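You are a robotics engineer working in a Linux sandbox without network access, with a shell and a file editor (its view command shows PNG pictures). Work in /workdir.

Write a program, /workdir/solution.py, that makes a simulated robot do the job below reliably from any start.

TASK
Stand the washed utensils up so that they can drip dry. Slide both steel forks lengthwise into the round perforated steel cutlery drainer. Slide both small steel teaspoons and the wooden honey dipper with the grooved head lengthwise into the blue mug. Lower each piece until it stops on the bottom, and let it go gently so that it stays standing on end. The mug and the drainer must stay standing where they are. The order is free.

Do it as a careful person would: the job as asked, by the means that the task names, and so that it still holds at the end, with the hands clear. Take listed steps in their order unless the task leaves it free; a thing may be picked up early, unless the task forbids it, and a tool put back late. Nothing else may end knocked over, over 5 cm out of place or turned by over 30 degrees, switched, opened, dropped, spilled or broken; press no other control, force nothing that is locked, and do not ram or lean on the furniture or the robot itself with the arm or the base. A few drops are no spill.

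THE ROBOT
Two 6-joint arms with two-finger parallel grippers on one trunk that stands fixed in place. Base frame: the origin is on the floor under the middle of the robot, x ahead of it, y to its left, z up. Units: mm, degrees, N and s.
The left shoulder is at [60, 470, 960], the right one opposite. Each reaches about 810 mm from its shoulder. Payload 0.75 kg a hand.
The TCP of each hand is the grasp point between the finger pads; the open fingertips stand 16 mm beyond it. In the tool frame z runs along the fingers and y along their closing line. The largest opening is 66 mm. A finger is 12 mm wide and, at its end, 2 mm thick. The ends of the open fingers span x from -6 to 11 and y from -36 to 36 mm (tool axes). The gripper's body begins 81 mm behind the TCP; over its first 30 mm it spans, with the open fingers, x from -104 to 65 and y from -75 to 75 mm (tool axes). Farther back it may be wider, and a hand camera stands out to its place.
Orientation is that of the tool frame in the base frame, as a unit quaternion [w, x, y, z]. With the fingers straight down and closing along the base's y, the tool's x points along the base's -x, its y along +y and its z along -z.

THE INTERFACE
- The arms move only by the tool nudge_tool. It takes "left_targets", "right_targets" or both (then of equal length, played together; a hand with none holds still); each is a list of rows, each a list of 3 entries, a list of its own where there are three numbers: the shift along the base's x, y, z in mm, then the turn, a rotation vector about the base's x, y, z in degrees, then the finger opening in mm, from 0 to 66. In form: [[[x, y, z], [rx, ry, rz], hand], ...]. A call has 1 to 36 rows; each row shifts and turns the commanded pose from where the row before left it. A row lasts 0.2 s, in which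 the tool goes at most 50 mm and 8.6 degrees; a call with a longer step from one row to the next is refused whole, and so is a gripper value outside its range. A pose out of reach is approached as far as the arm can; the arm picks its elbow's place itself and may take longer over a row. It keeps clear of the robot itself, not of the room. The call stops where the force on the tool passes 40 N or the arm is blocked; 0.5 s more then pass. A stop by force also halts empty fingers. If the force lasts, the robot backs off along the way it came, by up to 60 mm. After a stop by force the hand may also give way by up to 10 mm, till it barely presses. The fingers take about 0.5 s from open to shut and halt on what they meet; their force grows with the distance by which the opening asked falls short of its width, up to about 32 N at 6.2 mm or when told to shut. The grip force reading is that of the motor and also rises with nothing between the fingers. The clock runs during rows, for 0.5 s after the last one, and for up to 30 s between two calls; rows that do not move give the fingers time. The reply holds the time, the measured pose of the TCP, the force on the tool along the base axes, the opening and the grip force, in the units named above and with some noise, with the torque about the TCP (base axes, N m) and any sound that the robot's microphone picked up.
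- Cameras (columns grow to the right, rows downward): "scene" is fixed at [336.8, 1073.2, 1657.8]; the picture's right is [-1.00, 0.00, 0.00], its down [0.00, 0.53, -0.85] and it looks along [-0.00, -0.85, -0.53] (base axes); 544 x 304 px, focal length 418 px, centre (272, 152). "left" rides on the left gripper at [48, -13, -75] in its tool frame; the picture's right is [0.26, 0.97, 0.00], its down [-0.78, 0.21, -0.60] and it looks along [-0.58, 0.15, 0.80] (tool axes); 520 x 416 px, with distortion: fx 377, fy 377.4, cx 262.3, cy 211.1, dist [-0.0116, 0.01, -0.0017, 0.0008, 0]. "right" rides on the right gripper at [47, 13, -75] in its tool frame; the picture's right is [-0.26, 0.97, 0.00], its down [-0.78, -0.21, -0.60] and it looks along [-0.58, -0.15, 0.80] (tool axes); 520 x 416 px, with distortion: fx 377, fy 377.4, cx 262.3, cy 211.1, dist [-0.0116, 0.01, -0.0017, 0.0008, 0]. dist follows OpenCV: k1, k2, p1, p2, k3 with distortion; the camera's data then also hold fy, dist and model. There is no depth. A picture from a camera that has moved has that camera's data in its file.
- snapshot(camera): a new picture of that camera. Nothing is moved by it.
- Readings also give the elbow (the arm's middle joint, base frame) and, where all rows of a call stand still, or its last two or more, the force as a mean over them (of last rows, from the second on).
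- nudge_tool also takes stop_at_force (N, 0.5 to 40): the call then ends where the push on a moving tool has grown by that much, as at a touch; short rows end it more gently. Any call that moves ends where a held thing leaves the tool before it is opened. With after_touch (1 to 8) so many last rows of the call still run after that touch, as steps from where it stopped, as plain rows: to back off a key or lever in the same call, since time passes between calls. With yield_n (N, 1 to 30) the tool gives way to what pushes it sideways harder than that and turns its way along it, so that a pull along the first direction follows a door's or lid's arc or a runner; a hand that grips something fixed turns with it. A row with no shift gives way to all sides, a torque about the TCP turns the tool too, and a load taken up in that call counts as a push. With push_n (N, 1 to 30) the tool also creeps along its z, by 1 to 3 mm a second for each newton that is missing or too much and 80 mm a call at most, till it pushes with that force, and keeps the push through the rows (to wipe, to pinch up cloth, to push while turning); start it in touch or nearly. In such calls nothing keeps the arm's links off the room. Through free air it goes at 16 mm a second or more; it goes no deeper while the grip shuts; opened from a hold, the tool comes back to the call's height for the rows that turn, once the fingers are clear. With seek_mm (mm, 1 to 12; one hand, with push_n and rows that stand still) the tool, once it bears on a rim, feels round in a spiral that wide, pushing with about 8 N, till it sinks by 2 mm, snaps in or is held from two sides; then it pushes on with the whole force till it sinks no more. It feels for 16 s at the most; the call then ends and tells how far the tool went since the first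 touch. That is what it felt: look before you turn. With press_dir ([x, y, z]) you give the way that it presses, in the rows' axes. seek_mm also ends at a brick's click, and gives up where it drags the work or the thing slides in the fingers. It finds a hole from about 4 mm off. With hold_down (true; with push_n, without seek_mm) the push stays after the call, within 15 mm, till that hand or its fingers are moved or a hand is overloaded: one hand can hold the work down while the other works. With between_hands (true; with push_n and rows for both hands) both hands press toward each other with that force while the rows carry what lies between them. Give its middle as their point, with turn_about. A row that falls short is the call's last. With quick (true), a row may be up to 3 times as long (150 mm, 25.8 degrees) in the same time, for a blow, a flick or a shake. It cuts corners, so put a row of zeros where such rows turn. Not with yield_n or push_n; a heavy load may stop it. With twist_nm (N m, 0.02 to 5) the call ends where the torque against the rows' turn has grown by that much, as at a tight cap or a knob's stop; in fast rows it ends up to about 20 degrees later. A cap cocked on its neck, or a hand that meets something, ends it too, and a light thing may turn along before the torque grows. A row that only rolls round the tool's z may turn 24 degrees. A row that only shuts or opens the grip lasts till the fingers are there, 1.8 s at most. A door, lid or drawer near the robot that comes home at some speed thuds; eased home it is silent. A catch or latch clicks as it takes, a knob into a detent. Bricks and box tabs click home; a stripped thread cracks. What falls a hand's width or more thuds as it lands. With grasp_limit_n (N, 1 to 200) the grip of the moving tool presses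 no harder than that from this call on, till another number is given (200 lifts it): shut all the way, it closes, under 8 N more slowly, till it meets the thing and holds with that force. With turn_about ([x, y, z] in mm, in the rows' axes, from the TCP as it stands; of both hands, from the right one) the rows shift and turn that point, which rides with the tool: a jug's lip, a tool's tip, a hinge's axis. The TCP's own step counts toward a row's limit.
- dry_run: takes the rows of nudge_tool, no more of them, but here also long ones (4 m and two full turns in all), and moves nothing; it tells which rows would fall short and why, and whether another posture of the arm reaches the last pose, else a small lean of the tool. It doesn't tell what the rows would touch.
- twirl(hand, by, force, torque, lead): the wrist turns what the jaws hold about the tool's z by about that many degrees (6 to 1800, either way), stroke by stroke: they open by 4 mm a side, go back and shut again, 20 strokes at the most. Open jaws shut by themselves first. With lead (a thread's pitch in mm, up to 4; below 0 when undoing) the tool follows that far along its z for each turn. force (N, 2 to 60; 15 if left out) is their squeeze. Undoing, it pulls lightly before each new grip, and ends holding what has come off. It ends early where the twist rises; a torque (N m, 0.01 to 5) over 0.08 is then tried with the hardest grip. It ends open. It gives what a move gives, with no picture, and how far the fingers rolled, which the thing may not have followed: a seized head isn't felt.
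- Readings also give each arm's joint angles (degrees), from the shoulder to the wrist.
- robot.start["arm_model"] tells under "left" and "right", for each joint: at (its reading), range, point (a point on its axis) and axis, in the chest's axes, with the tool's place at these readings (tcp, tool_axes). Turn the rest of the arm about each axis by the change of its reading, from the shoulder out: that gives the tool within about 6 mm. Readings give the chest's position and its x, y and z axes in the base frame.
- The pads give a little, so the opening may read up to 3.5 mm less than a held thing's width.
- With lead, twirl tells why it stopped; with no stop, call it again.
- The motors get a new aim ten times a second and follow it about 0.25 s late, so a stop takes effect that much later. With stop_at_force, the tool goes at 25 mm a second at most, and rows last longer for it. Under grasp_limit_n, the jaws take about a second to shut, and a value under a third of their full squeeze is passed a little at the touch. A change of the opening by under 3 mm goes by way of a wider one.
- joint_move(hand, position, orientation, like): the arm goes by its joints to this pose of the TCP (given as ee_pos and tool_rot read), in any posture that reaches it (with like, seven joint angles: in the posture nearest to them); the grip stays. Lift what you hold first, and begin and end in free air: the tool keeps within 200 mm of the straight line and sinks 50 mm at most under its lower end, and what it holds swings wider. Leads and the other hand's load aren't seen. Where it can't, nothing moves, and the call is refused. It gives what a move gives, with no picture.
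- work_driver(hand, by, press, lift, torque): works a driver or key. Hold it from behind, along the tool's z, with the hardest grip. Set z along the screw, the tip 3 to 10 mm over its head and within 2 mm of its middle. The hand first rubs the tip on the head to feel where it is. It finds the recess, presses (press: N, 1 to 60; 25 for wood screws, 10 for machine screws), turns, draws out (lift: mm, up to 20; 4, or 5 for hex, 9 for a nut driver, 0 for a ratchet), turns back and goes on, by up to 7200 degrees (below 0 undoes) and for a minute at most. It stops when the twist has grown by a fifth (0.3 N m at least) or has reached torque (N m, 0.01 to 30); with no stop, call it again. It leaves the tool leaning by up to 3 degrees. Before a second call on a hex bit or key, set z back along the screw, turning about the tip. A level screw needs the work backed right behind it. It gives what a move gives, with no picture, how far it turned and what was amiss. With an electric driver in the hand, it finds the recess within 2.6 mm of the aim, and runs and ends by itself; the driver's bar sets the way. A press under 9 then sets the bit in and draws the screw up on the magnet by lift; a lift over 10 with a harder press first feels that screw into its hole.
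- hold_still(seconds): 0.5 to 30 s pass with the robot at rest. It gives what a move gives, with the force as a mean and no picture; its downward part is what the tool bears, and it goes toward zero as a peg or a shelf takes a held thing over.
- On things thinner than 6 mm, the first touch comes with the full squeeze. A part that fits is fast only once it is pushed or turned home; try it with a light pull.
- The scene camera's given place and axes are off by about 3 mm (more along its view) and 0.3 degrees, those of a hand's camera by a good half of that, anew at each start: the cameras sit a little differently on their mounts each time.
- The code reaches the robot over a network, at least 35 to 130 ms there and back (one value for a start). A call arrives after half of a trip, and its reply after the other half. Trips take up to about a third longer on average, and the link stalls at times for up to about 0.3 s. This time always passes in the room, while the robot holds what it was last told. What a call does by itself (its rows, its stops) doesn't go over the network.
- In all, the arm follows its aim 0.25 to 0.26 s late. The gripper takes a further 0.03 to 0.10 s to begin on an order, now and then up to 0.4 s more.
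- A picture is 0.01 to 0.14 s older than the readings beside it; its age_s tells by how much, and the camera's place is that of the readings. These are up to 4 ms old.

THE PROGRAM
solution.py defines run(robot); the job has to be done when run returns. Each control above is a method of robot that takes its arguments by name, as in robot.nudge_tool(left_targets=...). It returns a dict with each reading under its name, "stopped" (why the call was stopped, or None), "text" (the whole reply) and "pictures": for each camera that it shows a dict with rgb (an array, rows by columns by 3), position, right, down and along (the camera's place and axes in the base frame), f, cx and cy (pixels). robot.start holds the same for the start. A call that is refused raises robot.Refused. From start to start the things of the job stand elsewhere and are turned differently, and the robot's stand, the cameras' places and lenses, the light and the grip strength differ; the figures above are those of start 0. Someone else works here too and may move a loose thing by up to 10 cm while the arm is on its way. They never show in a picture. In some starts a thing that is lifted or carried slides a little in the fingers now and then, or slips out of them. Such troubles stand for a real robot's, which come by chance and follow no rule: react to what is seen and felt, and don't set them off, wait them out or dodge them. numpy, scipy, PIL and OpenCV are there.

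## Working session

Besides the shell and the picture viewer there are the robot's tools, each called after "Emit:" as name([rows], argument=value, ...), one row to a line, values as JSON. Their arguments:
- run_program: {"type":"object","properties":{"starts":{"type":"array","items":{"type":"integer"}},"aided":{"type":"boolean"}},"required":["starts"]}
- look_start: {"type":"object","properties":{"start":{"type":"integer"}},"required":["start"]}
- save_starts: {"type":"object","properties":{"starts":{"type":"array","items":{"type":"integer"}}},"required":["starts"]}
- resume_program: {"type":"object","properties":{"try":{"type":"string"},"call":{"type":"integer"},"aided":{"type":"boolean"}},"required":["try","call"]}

Start 0 reads:
t: 0.0
left_ee_pos: [276.1, 90.5, 1093.4]
left_tool_rot: [-0.002, 0.001, 1.0, 0.004]
left_contact_force: [-0.4, 0.5, -0.1]
left_wrist_torque: [0.04, -0.02, -0.01]
left_finger_gap: 66.0
left_gripper_force: 0.0
left_joint angles: [60.3, 17.2, 0.0, 60.4, 0.1, 103.0, 60.2]
left_elbow: [132.0, 342.8, 1229.1]
right_ee_pos: [262.3, -123.2, 1113.8]
right_tool_rot: [-0.003, -0.001, 1.0, -0.004]
right_contact_force: [0.8, -0.5, 0.3]
right_wrist_torque: [-0.01, 0.0, -0.01]
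right_finger_gap: 66.0
right_gripper_force: 0.0
right_joint angles: [59.7, 10.2, 0.0, 66.6, 0.0, 103.9, 59.6]
right_elbow: [116.0, -373.9, 1244.9]
chest position: [0.2, -0.0, 960.1]
chest axes: [[1.0, 0.0, 0.0], [0.0, 1.0, 0.0], [0.0, 0.0, 1.0]]
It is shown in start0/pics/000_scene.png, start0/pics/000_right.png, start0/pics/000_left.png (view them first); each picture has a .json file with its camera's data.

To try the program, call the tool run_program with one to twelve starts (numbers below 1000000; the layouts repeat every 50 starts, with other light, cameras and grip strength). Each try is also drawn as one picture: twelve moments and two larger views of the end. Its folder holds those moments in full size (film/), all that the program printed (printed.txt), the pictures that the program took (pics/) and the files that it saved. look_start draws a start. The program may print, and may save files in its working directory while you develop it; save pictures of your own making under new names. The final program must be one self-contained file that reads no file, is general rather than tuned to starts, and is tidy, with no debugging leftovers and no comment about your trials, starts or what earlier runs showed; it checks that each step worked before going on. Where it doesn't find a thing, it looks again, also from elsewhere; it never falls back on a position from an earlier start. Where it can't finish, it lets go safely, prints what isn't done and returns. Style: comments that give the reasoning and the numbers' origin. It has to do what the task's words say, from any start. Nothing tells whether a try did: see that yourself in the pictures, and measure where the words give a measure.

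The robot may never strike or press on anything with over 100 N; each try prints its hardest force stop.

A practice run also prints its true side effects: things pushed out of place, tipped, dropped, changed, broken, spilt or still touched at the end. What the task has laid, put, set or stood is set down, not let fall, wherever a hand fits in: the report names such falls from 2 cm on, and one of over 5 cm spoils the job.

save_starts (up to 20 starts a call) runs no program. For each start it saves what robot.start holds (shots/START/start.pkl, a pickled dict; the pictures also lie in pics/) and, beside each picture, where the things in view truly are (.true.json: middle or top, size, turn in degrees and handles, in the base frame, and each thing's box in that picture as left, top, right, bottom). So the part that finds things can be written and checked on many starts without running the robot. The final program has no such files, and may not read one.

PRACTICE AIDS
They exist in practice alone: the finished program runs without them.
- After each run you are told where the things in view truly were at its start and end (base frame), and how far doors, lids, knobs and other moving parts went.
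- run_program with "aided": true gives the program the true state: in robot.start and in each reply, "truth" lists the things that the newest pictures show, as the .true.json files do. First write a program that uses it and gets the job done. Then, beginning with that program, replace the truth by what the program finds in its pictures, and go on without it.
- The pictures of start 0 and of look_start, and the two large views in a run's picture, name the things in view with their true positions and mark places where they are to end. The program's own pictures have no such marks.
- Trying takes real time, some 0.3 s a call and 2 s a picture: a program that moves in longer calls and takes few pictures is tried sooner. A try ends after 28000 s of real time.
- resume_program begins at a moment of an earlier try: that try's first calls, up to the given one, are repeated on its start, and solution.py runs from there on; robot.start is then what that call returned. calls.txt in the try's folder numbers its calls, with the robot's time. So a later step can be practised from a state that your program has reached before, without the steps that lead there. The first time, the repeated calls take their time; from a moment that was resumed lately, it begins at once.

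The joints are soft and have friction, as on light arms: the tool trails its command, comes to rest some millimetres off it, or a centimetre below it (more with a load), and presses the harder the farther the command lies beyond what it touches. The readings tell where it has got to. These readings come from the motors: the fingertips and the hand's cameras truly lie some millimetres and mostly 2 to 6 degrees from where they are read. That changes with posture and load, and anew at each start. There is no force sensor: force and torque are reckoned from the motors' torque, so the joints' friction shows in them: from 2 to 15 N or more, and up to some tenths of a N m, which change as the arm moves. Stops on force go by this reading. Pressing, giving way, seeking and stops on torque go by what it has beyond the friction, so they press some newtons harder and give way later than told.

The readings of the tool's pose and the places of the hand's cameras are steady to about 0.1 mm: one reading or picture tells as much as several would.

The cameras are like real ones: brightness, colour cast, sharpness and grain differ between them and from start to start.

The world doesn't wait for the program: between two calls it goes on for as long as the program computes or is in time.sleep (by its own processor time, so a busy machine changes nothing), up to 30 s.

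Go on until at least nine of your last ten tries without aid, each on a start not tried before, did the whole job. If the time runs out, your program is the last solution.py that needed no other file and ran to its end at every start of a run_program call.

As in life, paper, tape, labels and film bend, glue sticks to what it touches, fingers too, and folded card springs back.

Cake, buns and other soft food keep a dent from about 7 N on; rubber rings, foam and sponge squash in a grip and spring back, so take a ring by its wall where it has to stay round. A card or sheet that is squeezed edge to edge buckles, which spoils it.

```bash
cd /workdir; ls -laR . | head -50; cat start0/pics/*.json; nproc; free -g; python3 -c "import cv2,sys;print(cv2.__version__,sys.version)"; pip list 2>/dev/null
```

```text
.:
total 16
drwxr-xr-x  4 agent agent 4096 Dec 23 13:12 .
drwxr-xr-x 22 root  root  4096 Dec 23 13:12 ..
drwxr-xr-x  2 agent agent 4096 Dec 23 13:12 pics
drwxr-xr-x  3 agent agent 4096 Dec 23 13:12 start0

./pics:
total 8
drwxr-xr-x 2 agent agent 4096 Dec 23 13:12 .
drwxr-xr-x 4 agent agent 4096 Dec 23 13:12 ..

./start0:
total 12
drwxr-xr-x 3 agent agent 4096 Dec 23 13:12 .
drwxr-xr-x 4 agent agent 4096 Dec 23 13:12 ..
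drwxr-xr-x 2 agent agent 4096 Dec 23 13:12 pics

./start0/pics:
total 864
drwxr-xr-x 2 agent agent   4096 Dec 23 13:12 .
drwxr-xr-x 3 agent agent   4096 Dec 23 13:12 ..
-rw-r--r-- 1 agent agent    272 Jan  1  1970 000_left.json
-rw-r--r-- 1 agent agent 294927 Jan  1  1970 000_left.png
-rw-r--r-- 1 agent agent    276 Jan  1  1970 000_right.json
-rw-r--r-- 1 agent agent 303538 Jan  1  1970 000_right.png
-rw-r--r-- 1 agent agent    194 Jan  1  1970 000_scene.json
-rw-r--r-- 1 agent agent 254309 Jan  1  1970 000_scene.png
{"position": [228.9, 77.8, 1169.1], "right": [-0.2535, 0.9672, 0.0097], "down": [0.7795, 0.1985, 0.5942], "along": [0.5728, 0.1582, -0.8042], "f": 377.0, "cx": 262.3, "cy": 211.1, "fy": 377.4, "dist": [-0.0116, 0.01, -0.0017, 0.0008, 0], "model": "radial", "age_s": 0.027}{"position": [215.7, -110.0, 1189.4], "right": [0.2559, 0.9667, -0.0096], "down": [0.7788, -0.2002, 0.5944], "along": [0.5727, -0.1595, -0.8041], "f": 377.0, "cx": 262.3, "cy": 211.1, "fy": 377.4, "dist": [-0.0116, 0.01, -0.0017, 0.0008, 0], "model": "radial", "age_s": 0.048}{"position": [336.8, 1073.2, 1657.8], "right": [-1.0, 0.0021, 0.0], "down": [0.0011, 0.5342, -0.8454], "along": [-0.0018, -0.8454, -0.5342], "f": 417.6, "cx": 272.0, "cy": 152.0, "age_s": 0.108}2
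               total        used        free      shared  buff/cache   available
Mem:               3           0           3           0           0           3
Swap:              0           0           0
4.12.0 3.13.15 (main, Aug  5 2026, 12:25:43) [GCC 15.3.0]
```

View /workdir/start0/pics/000_scene.png

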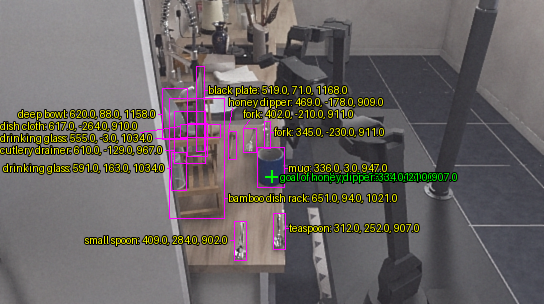

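View /workdir/start0/pics/000_right.png

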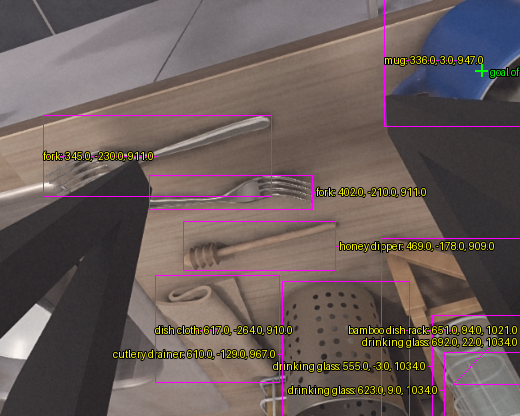

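View /workdir/start0/pics/000_left.png

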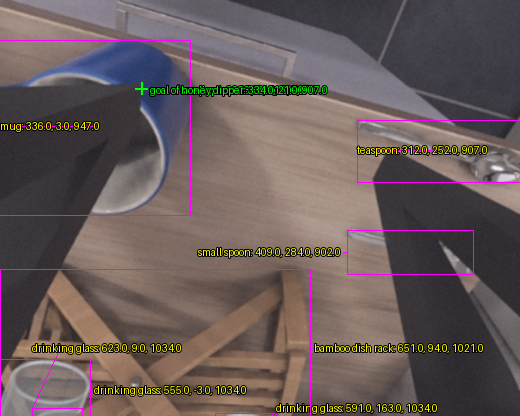

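Emit:
save_starts(starts=[0,1,2,3,4,5,6,7,8,9,10,11,12,13,14,15,16,17,18,19])

```text
shots/0: start.pkl, pics/000_scene.true.json, pics/000_right.true.json, pics/000_left.true.json
shots/1: start.pkl, pics/000_scene.true.json, pics/000_right.true.json, pics/000_left.true.json
shots/2: start.pkl, pics/000_scene.true.json, pics/000_right.true.json, pics/000_left.true.json
shots/3: start.pkl, pics/000_scene.true.json, pics/000_right.true.json, pics/000_left.true.json
shots/4: start.pkl, pics/000_scene.true.json, pics/000_right.true.json, pics/000_left.true.json
shots/5: start.pkl, pics/000_scene.true.json, pics/000_right.true.json, pics/000_left.true.json
shots/6: start.pkl, pics/000_scene.true.json, pics/000_right.true.json, pics/000_left.true.json
shots/7: start.pkl, pics/000_scene.true.json, pics/000_right.true.json, pics/000_left.true.json
shots/8: start.pkl, pics/000_scene.true.json, pics/000_right.true.json, pics/000_left.true.json
shots/9: start.pkl, pics/000_scene.true.json, pics/000_right.true.json, pics/000_left.true.json
shots/10: start.pkl, pics/000_scene.true.json, pics/000_right.true.json, pics/000_left.true.json
shots/11: start.pkl, pics/000_scene.true.json, pics/000_right.true.json, pics/000_left.true.json
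shots/12: start.pkl, pics/000_scene.true.json, pics/000_right.true.json, pics/000_left.true.json
shots/13: start.pkl, pics/000_scene.true.json, pics/000_right.true.json, pics/000_left.true.json
shots/14: start.pkl, pics/000_scene.true.json, pics/000_right.true.json, pics/000_left.true.json
shots/15: start.pkl, pics/000_scene.true.json, pics/000_right.true.json, pics/000_left.true.json
shots/16: start.pkl, pics/000_scene.true.json, pics/000_right.true.json, pics/000_left.true.json
shots/17: start.pkl, pics/000_scene.true.json, pics/000_right.true.json, pics/000_left.true.json
shots/18: start.pkl, pics/000_scene.true.json, pics/000_right.true.json, pics/000_left.true.json
shots/19: start.pkl, pics/000_scene.true.json, pics/000_right.true.json, pics/000_left.true.json
```

Emit:
look_start(start=1)

```text
t: 0.0
left_ee_pos: [287.8, 38.5, 1091.9]
left_tool_rot: [-0.003, 0.001, 1.0, 0.006]
left_contact_force: [-1.6, 2.3, -1.8]
left_wrist_torque: [-0.02, -0.05, 0.04]
left_finger_gap: 65.9
left_gripper_force: 0.0
left_joint angles: [62.2, 32.5, 0.0, 35.8, 0.0, 112.4, 62.0]
left_elbow: [158.9, 283.1, 1181.1]
right_ee_pos: [275.8, -221.6, 1132.0]
right_tool_rot: [-0.003, -0.001, 1.0, -0.003]
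right_contact_force: [-0.5, 0.2, -0.4]
right_wrist_torque: [0.0, -0.06, -0.02]
right_finger_gap: 65.9
right_gripper_force: 0.1
right_joint angles: [48.9, -3.9, 0.0, 80.7, 0.1, 103.8, 48.8]
right_elbow: [85.2, -441.1, 1263.0]
chest position: [-0.3, -0.0, 959.9]
chest axes: [[1.0, -0.0002, 0.0], [0.0002, 1.0, 0.0], [0.0, 0.0, 1.0]]
pictures: runs/002_start1/pics/000_scene.png, runs/002_start1/pics/000_right.png, runs/002_start1/pics/000_left.png
```

Emit:
save_starts(starts=[20,21,22,23,24,25,26,27,28,29,30,31,32,33,34,35,36,37,38,39])

```text
shots/20: start.pkl, pics/000_scene.true.json, pics/000_right.true.json, pics/000_left.true.json
shots/21: start.pkl, pics/000_scene.true.json, pics/000_right.true.json, pics/000_left.true.json
shots/22: start.pkl, pics/000_scene.true.json, pics/000_right.true.json, pics/000_left.true.json
shots/23: start.pkl, pics/000_scene.true.json, pics/000_right.true.json, pics/000_left.true.json
shots/24: start.pkl, pics/000_scene.true.json, pics/000_right.true.json, pics/000_left.true.json
shots/25: start.pkl, pics/000_scene.true.json, pics/000_right.true.json, pics/000_left.true.json
shots/26: start.pkl, pics/000_scene.true.json, pics/000_right.true.json, pics/000_left.true.json
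shots/27: start.pkl, pics/000_scene.true.json, pics/000_right.true.json, pics/000_left.true.json
shots/28: start.pkl, pics/000_scene.true.json, pics/000_right.true.json, pics/000_left.true.json
shots/29: start.pkl, pics/000_scene.true.json, pics/000_right.true.json, pics/000_left.true.json
shots/30: start.pkl, pics/000_scene.true.json, pics/000_right.true.json, pics/000_left.true.json
shots/31: start.pkl, pics/000_scene.true.json, pics/000_right.true.json, pics/000_left.true.json
shots/32: start.pkl, pics/000_scene.true.json, pics/000_right.true.json, pics/000_left.true.json
shots/33: start.pkl, pics/000_scene.true.json, pics/000_right.true.json, pics/000_left.true.json
shots/34: start.pkl, pics/000_scene.true.json, pics/000_right.true.json, pics/000_left.true.json
shots/35: start.pkl, pics/000_scene.true.json, pics/000_right.true.json, pics/000_left.true.json
shots/36: start.pkl, pics/000_scene.true.json, pics/000_right.true.json, pics/000_left.true.json
shots/37: start.pkl, pics/000_scene.true.json, pics/000_right.true.json, pics/000_left.true.json
shots/38: start.pkl, pics/000_scene.true.json, pics/000_right.true.json, pics/000_left.true.json
shots/39: start.pkl, pics/000_scene.true.json, pics/000_right.true.json, pics/000_left.true.json
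```

```bash
cd /workdir; ls -R shots/0; for c in scene right left; do cat shots/0/pics/000_$c.true.json; echo; done; python3 -c "
import pickle
d=pickle.load(open('shots/0/start.pkl','rb'))
for k,v in d.items():
    if k!='pictures': print(k,v)
for k,v in d['pictures'].items(): print(k,{a:b for a,b in v.items() if a!='rgb'})
"; python3 -c "help('modules')" 2>/dev/null | tr -s ' \n' ' '; which gcc g++ cc clang
```

```text
shots/0:
pics
start.pkl

shots/0/pics:
000_left.json
000_left.png
000_left.true.json
000_right.json
000_right.png
000_right.true.json
000_scene.json
000_scene.png
000_scene.true.json
{"time_s": 0.0, "things": [{"name": "fork", "centre": [345.0, -230.0, 911.0], "size": [195.0, 25.0, 22.0], "yaw": -90.0, "tilt": 0, "foot_top_z": [900.0, 922.0], "handles": [[345.0, -203.0, 907.0]], "box": [264, 121, 270, 148]}, {"name": "fork", "centre": [402.0, -210.0, 911.0], "size": [195.0, 25.0, 22.0], "yaw": 83.0, "tilt": 0, "foot_top_z": [900.0, 922.0], "handles": [[399.0, -237.0, 907.0]], "box": [243, 128, 256, 152]}, {"name": "teaspoon", "centre": [312.0, 252.0, 907.0], "size": [140.0, 29.0, 14.0], "yaw": 90.0, "tilt": 0, "foot_top_z": [900.0, 914.0], "handles": [[312.0, 233.0, 907.0]], "box": [273, 213, 285, 249]}, {"name": "mug", "top": [334.0, 21.0, 907.0], "size": [51.0, 51.0], "yaw": -85.0}, {"name": "small spoon", "centre": [409.0, 284.0, 902.0], "size": [30.0, 6.0, 140.0], "yaw": 0.0, "tilt": 89, "foot_top_z": [895.0, 908.0], "box": [234, 221, 246, 260]}, {"name": "honey dipper", "centre": [469.0, -178.0, 909.0], "size": [24.0, 24.0, 158.0], "yaw": 0.0, "tilt": 86, "foot_top_z": [890.0, 928.0], "box": [228, 131, 236, 159]}, {"name": "mug", "centre": [336.0, 3.0, 947.0], "size": [116.0, 78.0, 95.0], "yaw": -85.0, "tilt": 0, "foot_top_z": [900.0, 995.0], "handles":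 [[340.0, -50.0, 955.0]], "box": [257, 147, 284, 187]}, {"name": "black plate", "centre": [519.0, 71.0, 1168.0], "size": [224.0, 224.0, 19.0], "yaw": -80.0, "tilt": 95, "foot_top_z": [1054.0, 1282.0], "box": [196, 66, 204, 151]}, {"name": "drinking glass", "centre": [555.0, -3.0, 1034.0], "size": [60.0, 58.0, 85.0], "yaw": -89.0, "tilt": 175, "foot_top_z": [988.0, 1079.0], "box": [187, 123, 207, 156]}, {"name": "drinking glass", "centre": [591.0, 163.0, 1034.0], "size": [60.0, 58.0, 85.0], "yaw": -10.0, "tilt": 175, "foot_top_z": [988.0, 1079.0], "box": [171, 152, 186, 190]}, {"name": "deep bowl", "centre": [620.0, 88.0, 1158.0], "size": [140.0, 136.0, 69.0], "yaw": -77.0, "tilt": 64, "foot_top_z": [1082.0, 1235.0], "box": [162, 88, 187, 139]}, {"name": "drinking glass", "centre": [623.0, 9.0, 1034.0], "size": [60.0, 58.0, 85.0], "yaw": -69.0, "tilt": 175, "foot_top_z": [988.0, 1079.0]}, {"name": "cutlery drainer", "centre": [610.0, -129.0, 967.0], "size": [114.0, 114.0, 135.0], "yaw": -72.0, "tilt": 0, "foot_top_z": [900.0, 1035.0], "box": [174, 111, 205, 163]}, {"name": "bamboo dish rack", "centre": [651.0, 94.0, 1021.0], "size": [248.0, 347.0, 243.0], "yaw": -80.0, "tilt": 0, "foot_top_z": [900.0, 1142.0], "box": [169, 98, 224, 218]}, {"name": "drinking glass", "centre": [692.0, 22.0, 1034.0], "size": [60.0, 58.0, 85.0], "yaw": -51.0, "tilt": 175, "foot_top_z": [988.0, 1080.0]}, {"name": "dish cloth", "centre": [617.0, -264.0, 910.0], "corners": [[717.0, -294.0, 913.0], [709.0, -219.0, 915.0], [516.0, -220.0, 903.0], [524.0, -317.0, 912.0]], "top_z": 926.0, "own_corners": [[516.0, -220.0, 903.0], [524.0, -317.0, 912.0], [714.0, -280.0, 919.0], [712.0, -234.0, 903.0]], "lies_open": 0.39, "box": [180, 124, 220, 137]}]}
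{"time_s": 0.0, "things": [{"name": "fork", "centre": [345.0, -230.0, 911.0], "size": [195.0, 25.0, 22.0], "yaw": -90.0, "tilt": 0, "foot_top_z": [900.0, 922.0], "handles": [[345.0, -203.0, 907.0]], "box": [43, 115, 271, 196]}, {"name": "fork", "centre": [402.0, -210.0, 911.0], "size": [195.0, 25.0, 22.0], "yaw": 83.0, "tilt": 0, "foot_top_z": [900.0, 922.0], "handles": [[399.0, -237.0, 907.0]], "box": [149, 175, 312, 209]}, {"name": "teaspoon", "centre": [312.0, 252.0, 907.0], "size": [140.0, 29.0, 14.0], "yaw": 90.0, "tilt": 0, "foot_top_z": [900.0, 914.0], "handles": [[312.0, 233.0, 907.0]]}, {"name": "mug", "top": [334.0, 21.0, 907.0], "size": [51.0, 51.0], "yaw": -85.0}, {"name": "small spoon", "centre": [409.0, 284.0, 902.0], "size": [30.0, 6.0, 140.0], "yaw": 0.0, "tilt": 89, "foot_top_z": [895.0, 908.0]}, {"name": "honey dipper", "centre": [469.0, -178.0, 909.0], "size": [24.0, 24.0, 158.0], "yaw": 0.0, "tilt": 86, "foot_top_z": [890.0, 928.0], "box": [183, 221, 335, 270]}, {"name": "mug", "centre": [336.0, 3.0, 947.0], "size": [116.0, 78.0, 95.0], "yaw": -85.0, "tilt": 0, "foot_top_z": [900.0, 995.0], "handles": [[340.0, -50.0, 955.0]], "box": [384, -3, 528, 126]}, {"name": "black plate", "centre": [519.0, 71.0, 1168.0], "size": [224.0, 224.0, 19.0], "yaw": -80.0, "tilt": 95, "foot_top_z": [1054.0, 1282.0]}, {"name": "drinking glass", "centre": [555.0, -3.0, 1034.0], "size": [60.0, 58.0, 85.0], "yaw": -89.0, "tilt": 175, "foot_top_z": [988.0, 1079.0], "box": [432, 315, 527, 423]}, {"name": "drinking glass", "centre": [591.0, 163.0, 1034.0], "size": [60.0, 58.0, 85.0], "yaw": -10.0, "tilt": 175, "foot_top_z": [988.0, 1079.0]}, {"name": "deep bowl", "centre": [620.0, 88.0, 1158.0], "size": [140.0, 136.0, 69.0], "yaw": -77.0, "tilt": 64, "foot_top_z": [1082.0, 1235.0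]}, {"name": "drinking glass", "centre": [623.0, 9.0, 1034.0], "size": [60.0, 58.0, 85.0], "yaw": -69.0, "tilt": 175, "foot_top_z": [988.0, 1079.0], "box": [444, 352, 527, 423]}, {"name": "cutlery drainer", "centre": [610.0, -129.0, 967.0], "size": [114.0, 114.0, 135.0], "yaw": -72.0, "tilt": 0, "foot_top_z": [900.0, 1035.0], "box": [282, 281, 409, 423]}, {"name": "bamboo dish rack", "centre": [651.0, 94.0, 1021.0], "size": [248.0, 347.0, 243.0], "yaw": -80.0, "tilt": 0, "foot_top_z": [900.0, 1142.0], "box": [381, 238, 527, 423]}, {"name": "drinking glass", "centre": [692.0, 22.0, 1034.0], "size": [60.0, 58.0, 85.0], "yaw": -51.0, "tilt": 175, "foot_top_z": [988.0, 1080.0], "box": [453, 384, 523, 423]}, {"name": "dish cloth", "centre": [617.0, -264.0, 910.0], "corners": [[717.0, -294.0, 913.0], [709.0, -219.0, 915.0], [516.0, -220.0, 903.0], [524.0, -317.0, 912.0]], "top_z": 926.0, "own_corners": [[516.0, -220.0, 903.0], [524.0, -317.0, 912.0], [714.0, -280.0, 919.0], [712.0, -234.0, 903.0]], "lies_open": 0.39, "box": [155, 275, 279, 382]}]}
{"time_s": 0.0, "things": [{"name": "fork", "centre": [345.0, -230.0, 911.0], "size": [195.0, 25.0, 22.0], "yaw": -90.0, "tilt": 0, "foot_top_z": [900.0, 922.0], "handles": [[345.0, -203.0, 907.0]]}, {"name": "fork", "centre": [402.0, -210.0, 911.0], "size": [195.0, 25.0, 22.0], "yaw": 83.0, "tilt": 0, "foot_top_z": [900.0, 922.0], "handles": [[399.0, -237.0, 907.0]]}, {"name": "teaspoon", "centre": [312.0, 252.0, 907.0], "size": [140.0, 29.0, 14.0], "yaw": 90.0, "tilt": 0, "foot_top_z": [900.0, 914.0], "handles": [[312.0, 233.0, 907.0]], "box": [357, 120, 525, 182]}, {"name": "mug", "top": [334.0, 21.0, 907.0], "size": [51.0, 51.0], "yaw": -85.0}, {"name": "small spoon", "centre": [409.0, 284.0, 902.0], "size": [30.0, 6.0, 140.0], "yaw":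 0.0, "tilt": 89, "foot_top_z": [895.0, 908.0], "box": [347, 230, 473, 274]}, {"name": "honey dipper", "centre": [469.0, -178.0, 909.0], "size": [24.0, 24.0, 158.0], "yaw": 0.0, "tilt": 86, "foot_top_z": [890.0, 928.0]}, {"name": "mug", "centre": [336.0, 3.0, 947.0], "size": [116.0, 78.0, 95.0], "yaw": -85.0, "tilt": 0, "foot_top_z": [900.0, 995.0], "handles": [[340.0, -50.0, 955.0]], "box": [-2, 40, 190, 215]}, {"name": "black plate", "centre": [519.0, 71.0, 1168.0], "size": [224.0, 224.0, 19.0], "yaw": -80.0, "tilt": 95, "foot_top_z": [1054.0, 1282.0]}, {"name": "drinking glass", "centre": [555.0, -3.0, 1034.0], "size": [60.0, 58.0, 85.0], "yaw": -89.0, "tilt": 175, "foot_top_z": [988.0, 1079.0], "box": [-2, 359, 90, 423]}, {"name": "drinking glass", "centre": [591.0, 163.0, 1034.0], "size": [60.0, 58.0, 85.0], "yaw": -10.0, "tilt": 175, "foot_top_z": [988.0, 1079.0], "box": [215, 413, 272, 423]}, {"name": "deep bowl", "centre": [620.0, 88.0, 1158.0], "size": [140.0, 136.0, 69.0], "yaw": -77.0, "tilt": 64, "foot_top_z": [1082.0, 1235.0]}, {"name": "drinking glass", "centre": [623.0, 9.0, 1034.0], "size": [60.0, 58.0, 85.0], "yaw": -69.0, "tilt": 175, "foot_top_z": [988.0, 1079.0], "box": [32, 408, 82, 423]}, {"name": "cutlery drainer", "centre": [610.0, -129.0, 967.0], "size": [114.0, 114.0, 135.0], "yaw": -72.0, "tilt": 0, "foot_top_z": [900.0, 1035.0]}, {"name": "bamboo dish rack", "centre": [651.0, 94.0, 1021.0], "size": [248.0, 347.0, 243.0], "yaw": -80.0, "tilt": 0, "foot_top_z": [900.0, 1142.0], "box": [0, 269, 310, 423]}, {"name": "drinking glass", "centre": [692.0, 22.0, 1034.0], "size": [60.0, 58.0, 85.0], "yaw": -51.0, "tilt": 175, "foot_top_z": [988.0, 1080.0]}, {"name": "dish cloth", "centre": [617.0, -264.0, 910.0], "corners": [[717.0, -294.0, 913.0], [709.0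, -219.0, 915.0], [516.0, -220.0, 903.0], [524.0, -317.0, 912.0]], "top_z": 926.0, "own_corners": [[516.0, -220.0, 903.0], [524.0, -317.0, 912.0], [714.0, -280.0, 919.0], [712.0, -234.0, 903.0]], "lies_open": 0.39}]}
stopped None
text t: 0.0
left_ee_pos: [276.1, 90.5, 1093.4]
left_tool_rot: [-0.002, 0.001, 1.0, 0.004]
left_contact_force: [-0.4, 0.5, -0.1]
left_wrist_torque: [0.04, -0.02, -0.01]
left_finger_gap: 66.0
left_gripper_force: 0.0
left_joint angles: [60.3, 17.2, 0.0, 60.4, 0.1, 103.0, 60.2]
left_elbow: [132.0, 342.8, 1229.1]
right_ee_pos: [262.3, -123.2, 1113.8]
right_tool_rot: [-0.003, -0.001, 1.0, -0.004]
right_contact_force: [0.8, -0.5, 0.3]
right_wrist_torque: [-0.01, 0.0, -0.01]
right_finger_gap: 66.0
right_gripper_force: 0.0
right_joint angles: [59.7, 10.2, 0.0, 66.6, 0.0, 103.9, 59.6]
right_elbow: [116.0, -373.9, 1244.9]
chest position: [0.2, -0.0, 960.1]
chest axes: [[1.0, 0.0, 0.0], [0.0, 1.0, 0.0], [0.0, 0.0, 1.0]]
t 0.0
left_ee_pos [276.1, 90.5, 1093.4]
left_tool_rot [-0.002, 0.001, 1.0, 0.004]
left_contact_force [-0.4, 0.5, -0.1]
left_wrist_torque [0.04, -0.02, -0.01]
left_finger_gap 66.0
left_gripper_force 0.0
left_joint angles [60.3, 17.2, 0.0, 60.4, 0.1, 103.0, 60.2]
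left_elbow [132.0, 342.8, 1229.1]
right_ee_pos [262.3, -123.2, 1113.8]
right_tool_rot [-0.003, -0.001, 1.0, -0.004]
right_contact_force [0.8, -0.5, 0.3]
right_wrist_torque [-0.01, 0.0, -0.01]
right_finger_gap 66.0
right_gripper_force 0.0
right_joint angles [59.7, 10.2, 0.0, 66.6, 0.0, 103.9, 59.6]
right_elbow [116.0, -373.9, 1244.9]
chest position [0.2, -0.0, 960.1]
chest axes [[1.0, 0.0, 0.0], [0.0, 1.0, 0.0], [0.0, 0.0, 1.0]]
arm_model {'left': {'at': [60.33, 17.23, 0.0, 60.43, 0.05, 102.96, 60.23], 'range': [[-175.0, 175.0], [-104.0, 70.0], [0.0, 0.0], [2.0, 178.0], [-175.0, 175.0], [-105.0, 126.0], [-175.0, 175.0]], 'point': [[60.0, 470.0, -48.0], [60.0, 470.0, 0.0], [60.0, 470.0, 0.0], [132.1, 343.4, 268.9], [228.8, 173.6, 311.7], [277.2, 88.7, 333.0], [276.6, 89.7, 228.3]], 'axis': [[0.0, 0.0, -1.0], [0.8689, 0.495, 0.0], [0.0, 0.0, 0.0], [0.8689, 0.495, 0.0], [-0.4836, 0.8488, -0.2138], [0.869, 0.4948, -0.0009], [0.0061, -0.0088, 0.9999]], 'slides': [False, False, False, False, False, False, False], 'tcp': [276.1, 90.5, 133.3], 'tool_axes': [[-1.0, 0.0012, 0.0053], [0.0012, 1.0, 0.0088], [-0.0053, 0.0088, -0.9999]]}, 'right': {'at': [59.73, 10.18, 0.0, 66.56, 0.04, 103.86, 59.62], 'range': [[-175.0, 175.0], [-104.0, 70.0], [0.0, 0.0], [2.0, 178.0], [-175.0, 175.0], [-105.0, 126.0], [-175.0, 175.0]], 'point': [[60.0, -470.0, -48.1], [60.0, -470.0, 0.0], [60.0, -470.0, 0.0], [116.3, -373.6, 284.8], [214.4, -205.5, 330.6], [263.4, -121.4, 353.6], [262.8, -122.3, 248.8]], 'axis': [[0.0, 0.0, 1.0], [-0.8637, 0.504, 0.0], [0.0, 0.0, 0.0], [-0.8637, 0.504, 0.0], [0.4906, 0.8407, 0.2293], [-0.8638, 0.5039, 0.0007], [-0.0059, -0.0087, -0.9999]], 'slides': [False, False, False, False, False, False, False], 'tcp': [262.3, -123.1, 153.8], 'tool_axes': [[-1.0, -0.0014, 0.0051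], [-0.0014, 1.0, -0.0087], [-0.0051, -0.0087, -0.9999]]}}
scene {'position': array([ 336.8, 1073.2, 1657.8]), 'right': array([-1.    ,  0.0021,  0.    ]), 'down': array([ 0.0011,  0.5342, -0.8454]), 'along': array([-0.0018, -0.8454, -0.5342]), 'f': 417.6, 'cx': 272.0, 'cy': 152.0, 'age_s': 0.108}
right {'position': array([ 215.7, -110. , 1189.4]), 'right': array([ 0.2559,  0.9667, -0.0096]), 'down': array([ 0.7788, -0.2002,  0.5944]), 'along': array([ 0.5727, -0.1595, -0.8041]), 'f': 377.0, 'cx': 262.3, 'cy': 211.1, 'fy': 377.4, 'dist': array([-0.0116,  0.01  , -0.0017,  0.0008,  0.    ]), 'model': 'radial', 'age_s': 0.048}
left {'position': array([ 228.9,   77.8, 1169.1]), 'right': array([-0.2535,  0.9672,  0.0097]), 'down': array([0.7795, 0.1985, 0.5942]), 'along': array([ 0.5728,  0.1582, -0.8042]), 'f': 377.0, 'cx': 262.3, 'cy': 211.1, 'fy': 377.4, 'dist': array([-0.0116,  0.01  , -0.0017,  0.0008,  0.    ]), 'model': 'radial', 'age_s': 0.027}
 Please wait a moment while I gather a list of all available modules... OpenGL _stat fcntl readline PIL _statistics filecmp reprlib __future__ _string fileinput resource __hello__ _strptime fnmatch rlcompleter __phello__ _struct fractions robot_link _abc _suggestions fsspec runpy _aix_support _symtable ftplib sched _android_support _sysconfig functools scipy _apple_support _sysconfigdata__linux_x86_64-linux-gnu gc secrets _ast _testbuffer genericpath select _asyncio _testcapi getopt selectors _bisect _testclinic getpass shelve _blake2 _testclinic_limited gettext shlex _bz2 _testexternalinspection glfw shutil _codecs _testimportmultiple glob signal _codecs_cn _testinternalcapi graphlib site _codecs_hk _testlimitedcapi grp smtplib _codecs_iso2022 _testmultiphase gzip socket _codecs_jp _testsinglephase hashlib socketserver _codecs_kr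 _thread heapq sqlite3 _codecs_tw _threading_local hmac sre_compile _collections _tokenize html sre_constants _collections_abc _tracemalloc http sre_parse _colorize _typing idlelib ssl _compat_pickle _uuid imaplib stat _compression _warnings importlib statistics _contextvars _weakref importlib_resources string _csv _weakrefset inspect stringprep _ctypes _xxtestfuzz io struct _ctypes_test _zoneinfo ipaddress subprocess _curses abc itertools symtable _curses_panel absl json sys _datetime antigravity keyword sysconfig _dbm argparse linecache syslog _decimal array locale tabnanny _elementtree ast logging tarfile _functools asyncio lzma tempfile _gdbm atexit mailbox termios _hashlib base64 marshal test _heapq bdb math textwrap _imp binascii mimetypes this _interpchannels bisect mmap threading _interpqueues builtins modulefinder time _interpreters bz2 mujoco timeit _io cProfile multiprocessing tkinter _ios_support calendar netrc token _json cmath ntpath tokenize _locale cmd nturl2path tomllib _lsprof code numbers trace _lzma codecs numpy traceback _markupbase codeop opcode tracemalloc _md5 collections operator tty _multibytecodec colorsys optparse turtle _multiprocessing compileall os turtledemo _opcode concurrent pathlib types _opcode_metadata configparser pdb typing _operator contextlib pickle typing_extensions _osx_support contextvars pickletools unicodedata _pickle copy pkgutil unittest _posixshmem copyreg platform urllib _posixsubprocess csv plistlib uuid _py_abc ctypes poplib venv _pydatetime curses posix warnings _pydecimal cv2 posixpath wave _pyio dataclasses pprint weakref _pylong datetime profile webbrowser _pyrepl dbm pstats wsgiref _queue decimal pty xml _random difflib pwd xmlrpc _sha1 dis py_compile xxlimited _sha2 doctest pyclbr xxlimited_35 _sha3 email pydoc xxsubtype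 _signal encodings pydoc_data zipapp _sitebuiltins ensurepip pyexpat zipfile _socket enum queue zipimport _sqlite3 errno quopri zipp _sre etils random zlib _ssl faulthandler re zoneinfo Enter any module name to get more help. Or, type "modules spam" to search for modules whose name or summary contain the string "spam". which: no gcc in (/usr/local/sbin:/usr/local/bin:/usr/sbin:/usr/bin:/sbin:/bin)
which: no g++ in (/usr/local/sbin:/usr/local/bin:/usr/sbin:/usr/bin:/sbin:/bin)
which: no cc in (/usr/local/sbin:/usr/local/bin:/usr/sbin:/usr/bin:/sbin:/bin)
which: no clang in (/usr/local/sbin:/usr/local/bin:/usr/sbin:/usr/bin:/sbin:/bin)
```

```bash
cd /workdir; mkdir -p dev v; cat > dev/lay.py <<'E'
import json,pickle,sys,glob
def things(s):
    out=[];seen=set()
    for c in ['scene','right','left']:
        for t in json.load(open(f'shots/{s}/pics/000_{c}.true.json'))['things']:
            k=(t['name'],str(t.get('centre',t.get('top'))))
            if k not in seen: seen.add(k);out.append(t)
    return out
if __name__=='__main__':
  for s in range(40):
    l=f'{s:2d} '
    for t in things(s):
        if 'centre' in t and t['name'] in('fork','teaspoon','small spoon','honey dipper','mug','cutlery drainer','black plate','bamboo dish rack'):
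            l+=f"{t['name'][:4]}{[int(v) for v in t['centre']]}y{int(t['yaw'])} ".replace(', ',',')
    print(l)
  import collections
  print(collections.Counter((t['name'],str(t.get('size')),t.get('tilt')) for s in range(40) for t in things(s)))
E
python3 dev/lay.py
python3 - <<'E'
import cv2,numpy as np
ims=[cv2.imread(f'/workdir/shots/{s}/pics/000_scene.png') for s in range(12)]
cv2.imwrite('/workdir/v/a.png',np.vstack([np.hstack(ims[i*3:i*3+3]) for i in range(4)]))
cv2.imwrite('/workdir/v/b.png',cv2.resize(ims[0],None,fx=3,fy=3,interpolation=cv2.INTER_CUBIC))
E
```

```text
 0 fork[345,-230,911]y-90 fork[402,-210,911]y83 teas[312,252,907]y90 smal[409,284,902]y0 hone[469,-178,909]y0 mug[336,3,947]y-85 blac[519,71,1168]y-80 cutl[610,-129,967]y-72 bamb[651,94,1021]y-80 
 1 fork[345,-280,911]y-90 fork[405,-280,911]y-90 teas[328,158,907]y-74 smal[409,234,902]y0 hone[469,-228,909]y0 mug[350,-25,947]y90 blac[519,21,1168]y-80 bamb[651,44,1021]y-80 cutl[610,-179,967]y-72 
 2 fork[395,-230,911]y-90 fork[449,-172,911]y-81 teas[389,245,907]y-101 smal[459,284,902]y0 hone[519,-178,909]y0 mug[425,-5,947]y168 blac[569,71,1168]y-80 cutl[660,-129,967]y-72 bamb[701,94,1021]y-80 
 3 fork[289,-219,911]y-104 fork[360,-253,912]y96 teas[283,245,907]y75 smal[359,284,902]y0 hone[419,-178,909]y0 mug[303,89,947]y7 blac[469,71,1168]y-80 cutl[560,-129,967]y-72 bamb[601,94,1021]y-80 
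 4 fork[359,-290,911]y87 fork[405,-280,911]y-90 teas[328,213,907]y-108 smal[409,234,902]y0 hone[469,-228,909]y0 mug[365,-79,947]y-178 blac[519,21,1168]y-80 cutl[591,-203,967]y-92 bamb[651,44,1021]y-80 
 5 fork[351,-206,911]y87 fork[405,-230,911]y-90 teas[337,238,907]y93 smal[409,284,902]y0 hone[469,-178,909]y0 mug[372,-16,947]y-2 blac[519,71,1168]y-80 cutl[569,-144,967]y170 bamb[651,94,1021]y-80 
 6 fork[289,-336,911]y-83 fork[355,-330,911]y-90 teas[279,157,907]y88 smal[359,184,902]y0 hone[419,-278,909]y0 blac[469,-29,1168]y-80 mug[347,-127,947]y83 cutl[560,-229,967]y-72 bamb[601,-6,1021]y-80 
 7 fork[345,-280,911]y-90 fork[399,-295,911]y-89 teas[335,223,907]y78 smal[409,234,902]y0 hone[469,-228,909]y0 mug[376,-88,947]y-128 blac[519,21,1168]y-80 cutl[610,-179,967]y-72 bamb[651,44,1021]y-80 
 8 fork[291,-193,911]y-85 fork[355,-230,911]y-90 teas[303,140,907]y-169 smal[359,284,902]y0 hone[419,-178,909]y0 mug[327,10,947]y-92 blac[469,71,1168]y-80 cutl[560,-129,967]y-72 bamb[601,94,1021]y-80 
 9 fork[295,-330,911]y-90 fork[355,-330,911]y-90 teas[288,191,907]y-93 smal[359,184,902]y0 hone[419,-278,909]y0 mug[323,-162,947]y2 cutl[560,-229,967]y-72 
10 fork[286,-327,911]y-78 fork[355,-330,911]y-90 teas[263,141,907]y-91 smal[359,184,902]y0 hone[419,-278,909]y0 mug[305,-137,947]y20 cutl[560,-229,967]y-72 blac[469,-29,1168]y-80 
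11 fork[295,-230,911]y-90 fork[353,-206,911]y-95 teas[289,182,907]y-102 smal[359,284,902]y0 hone[419,-178,909]y0 mug[314,-27,947]y34 blac[469,71,1168]y-80 cutl[507,-151,967]y-93 bamb[601,94,1021]y-80 
12 fork[345,-280,911]y-90 fork[405,-280,911]y-90 teas[372,106,907]y17 smal[409,234,902]y0 hone[469,-228,909]y0 mug[349,-50,947]y104 blac[519,21,1168]y-80 cutl[610,-179,967]y-72 bamb[651,44,1021]y-80 
13 fork[345,-330,911]y-90 fork[401,-358,912]y93 teas[356,29,907]y-9 smal[409,184,902]y0 hone[469,-278,909]y0 mug[361,-141,947]y-59 blac[519,-29,1168]y-80 cutl[579,-241,967]y102 
14 fork[345,-230,911]y-90 fork[424,-160,911]y-90 teas[357,231,907]y91 smal[409,284,902]y0 hone[469,-178,909]y0 mug[354,40,947]y-33 blac[519,71,1168]y-80 cutl[582,-143,967]y-97 bamb[651,94,1021]y-80 
15 fork[395,-230,911]y-90 fork[466,-233,911]y83 teas[418,91,907]y104 smal[459,284,902]y0 hone[519,-178,909]y0 mug[425,-51,947]y168 blac[569,71,1168]y-80 cutl[660,-129,967]y-72 bamb[701,94,1021]y-80 
16 fork[330,-284,911]y77 fork[427,-286,911]y90 teas[367,83,907]y-11 smal[409,234,902]y0 hone[469,-228,909]y0 mug[349,-96,947]y-93 blac[519,21,1168]y-80 cutl[558,-202,967]y-180 bamb[651,44,1021]y-80 
17 fork[345,-330,911]y-90 fork[399,-336,911]y-83 teas[317,122,907]y84 smal[409,184,902]y0 hone[469,-278,909]y0 mug[374,-50,947]y-63 blac[519,-29,1168]y-80 bamb[651,-6,1021]y-80 cutl[610,-229,967]y-72 
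18 fork[345,-230,911]y-90 fork[408,-160,911]y-99 teas[341,166,907]y-82 smal[409,284,902]y0 hone[469,-178,909]y0 mug[388,40,947]y0 blac[519,71,1168]y-80 bamb[651,94,1021]y-80 cutl[610,-129,967]y-72 
19 fork[338,-311,911]y-83 fork[405,-330,911]y-90 teas[359,39,907]y-155 smal[409,184,902]y0 hone[469,-278,909]y0 cutl[610,-229,967]y-72 mug[364,-132,947]y-2 blac[519,-29,1168]y-80 
20 fork[352,-252,911]y87 fork[420,-291,911]y91 teas[351,132,907]y179 smal[409,234,902]y0 hone[469,-228,909]y0 mug[352,-72,947]y51 blac[519,21,1168]y-80 cutl[610,-179,967]y-72 bamb[651,44,1021]y-80 
21 fork[345,-330,911]y-90 fork[414,-335,911]y93 teas[332,130,907]y77 smal[409,184,902]y0 hone[469,-278,909]y0 mug[358,-102,947]y121 blac[519,-29,1168]y-80 bamb[651,-6,1021]y-80 cutl[610,-229,967]y-72 
22 fork[290,-291,911]y-65 fork[382,-325,911]y91 teas[301,82,907]y-177 smal[359,184,902]y0 hone[419,-278,909]y0 mug[316,-92,947]y30 blac[469,-29,1168]y-80 bamb[601,-6,1021]y-80 cutl[560,-229,967]y-72 
23 fork[295,-280,911]y-90 fork[355,-280,911]y-90 teas[361,62,907]y-105 smal[359,234,902]y0 hone[419,-228,909]y0 mug[332,-109,947]y-1 cutl[532,-190,967]y-175 blac[469,21,1168]y-80 
24 fork[395,-330,911]y-90 fork[459,-356,911]y-101 teas[390,159,907]y88 smal[459,184,902]y0 hone[519,-278,909]y0 mug[420,-52,947]y-23 cutl[619,-249,967]y89 blac[569,-29,1168]y-80 bamb[701,-6,1021]y-80 
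25 fork[295,-330,911]y-90 fork[351,-355,911]y-99 teas[303,102,907]y86 smal[359,184,902]y0 hone[419,-278,909]y0 mug[322,-113,947]y33 cutl[524,-247,967]y176 blac[469,-29,1168]y-80 
26 fork[362,-266,911]y-95 fork[421,-288,911]y91 teas[340,160,907]y-90 smal[409,234,902]y0 hone[469,-228,909]y0 mug[354,-79,947]y132 blac[519,21,1168]y-80 cutl[610,-179,967]y-72 bamb[651,44,1021]y-80 
27 fork[395,-280,911]y-90 fork[449,-249,911]y-88 teas[394,143,907]y-89 smal[459,234,902]y0 hone[519,-228,909]y0 mug[407,-53,947]y-39 blac[569,21,1168]y-80 bamb[701,44,1021]y-80 cutl[660,-179,967]y-72 
28 fork[345,-280,911]y-90 fork[399,-234,911]y-94 teas[333,146,907]y-110 smal[409,234,902]y0 hone[469,-228,909]y0 mug[368,-56,947]y164 blac[519,21,1168]y-80 cutl[610,-179,967]y-72 bamb[651,44,1021]y-80 
29 fork[310,-295,911]y-92 fork[355,-280,911]y-90 teas[281,191,907]y-107 smal[359,234,902]y0 hone[419,-228,909]y0 blac[469,21,1168]y-80 mug[334,-98,947]y175 bamb[601,44,1021]y-80 cutl[560,-179,967]y-72 
30 fork[393,-291,911]y-81 fork[455,-280,911]y-90 teas[380,144,907]y110 smal[459,234,902]y0 hone[519,-228,909]y0 mug[409,-98,947]y-52 blac[569,21,1168]y-80 cutl[660,-179,967]y-72 bamb[701,44,1021]y-80 
31 fork[395,-330,911]y-90 fork[455,-330,911]y-90 teas[380,133,907]y-86 smal[459,184,902]y0 hone[519,-278,909]y0 mug[430,-135,947]y0 blac[569,-29,1168]y-80 cutl[660,-229,967]y-72 bamb[701,-6,1021]y-80 
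32 fork[286,-188,911]y-87 fork[347,-174,911]y-86 teas[295,202,907]y81 smal[359,284,902]y0 hone[419,-178,909]y0 mug[311,50,947]y-2 blac[469,71,1168]y-80 cutl[560,-129,967]y-72 bamb[601,94,1021]y-80 
33 fork[303,-300,911]y-95 fork[355,-280,911]y-90 teas[289,145,907]y98 smal[359,234,902]y0 hone[419,-228,909]y0 mug[326,-25,947]y90 cutl[560,-179,967]y-72 blac[469,21,1168]y-80 
34 fork[381,-223,911]y79 fork[460,-212,911]y94 teas[376,179,907]y-78 smal[459,284,902]y0 hone[519,-178,909]y0 mug[380,11,947]y-91 blac[569,71,1168]y-80 cutl[621,-134,967]y-90 bamb[701,94,1021]y-80 
35 fork[337,-329,911]y-84 fork[405,-330,911]y-90 teas[349,149,907]y100 smal[409,184,902]y0 hone[469,-278,909]y0 blac[519,-29,1168]y-80 mug[384,-150,947]y114 bamb[651,-6,1021]y-80 cutl[610,-229,967]y-72 
36 fork[295,-330,911]y-90 fork[363,-318,911]y83 teas[270,159,907]y82 smal[359,184,902]y0 hone[419,-278,909]y0 mug[329,25,947]y177 blac[469,-29,1168]y-80 cutl[560,-229,967]y-72 bamb[601,-6,1021]y-80 
37 fork[345,-280,911]y-90 fork[409,-286,911]y-81 teas[328,226,907]y99 smal[409,234,902]y0 hone[469,-228,909]y0 mug[388,-94,947]y-179 blac[519,21,1168]y-80 cutl[610,-179,967]y-72 bamb[651,44,1021]y-80 
38 fork[350,-221,911]y94 fork[415,-177,911]y-94 teas[347,199,907]y102 smal[409,284,902]y0 hone[469,-178,909]y0 mug[356,10,947]y161 blac[519,71,1168]y-80 cutl[577,-153,967]y92 bamb[651,94,1021]y-80 
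39 fork[282,-308,911]y-84 fork[371,-287,911]y-97 teas[300,85,907]y-100 smal[359,234,902]y0 hone[419,-228,909]y0 mug[284,-101,947]y89 cutl[519,-201,967]y-175 blac[469,21,1168]y-80 bamb[601,44,1021]y-80 
Counter({('drinking glass', '[60.0, 58.0, 85.0]', 175): 123, ('fork', '[195.0, 25.0, 22.0]', 0): 76, ('teaspoon', '[140.0, 29.0, 14.0]', 0): 40, ('small spoon', '[30.0, 6.0, 140.0]', 89): 40, ('honey dipper', '[24.0, 24.0, 158.0]', 86): 40, ('mug', '[116.0, 78.0, 95.0]', 0): 40, ('cutlery drainer', '[114.0, 114.0, 135.0]', 0): 40, ('black plate', '[224.0, 224.0, 19.0]', 95): 39, ('deep bowl', '[140.0, 136.0, 69.0]', 64): 36, ('dish cloth', 'None', None): 34, ('bamboo dish rack', '[248.0, 347.0, 243.0]', 0): 33, ('nylon fork', '[36.0, 5.0, 194.0]', 15): 21, ('flowered plate', '[236.0, 236.0, 19.0]', 84): 20, ('utensil pot', '[90.0, 88.0, 125.0]', 0): 10, ('cutlery drainer', '[72.0, 72.0]', None): 8, ('mug', '[51.0, 51.0]', None): 7, ('deep nylon spoon', '[72.0, 19.0, 255.0]', 26): 7, ('sponge', 'None', None): 5, ('grey-rimmed plate', '[210.0, 210.0, 19.0]', 77): 4, ('fork', '[195.0, 25.0, 22.0]', 1): 4, ('white soup plate', '[194.0, 189.0, 46.0]', 3): 1, ('tap spout', 'None', None): 1})
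```

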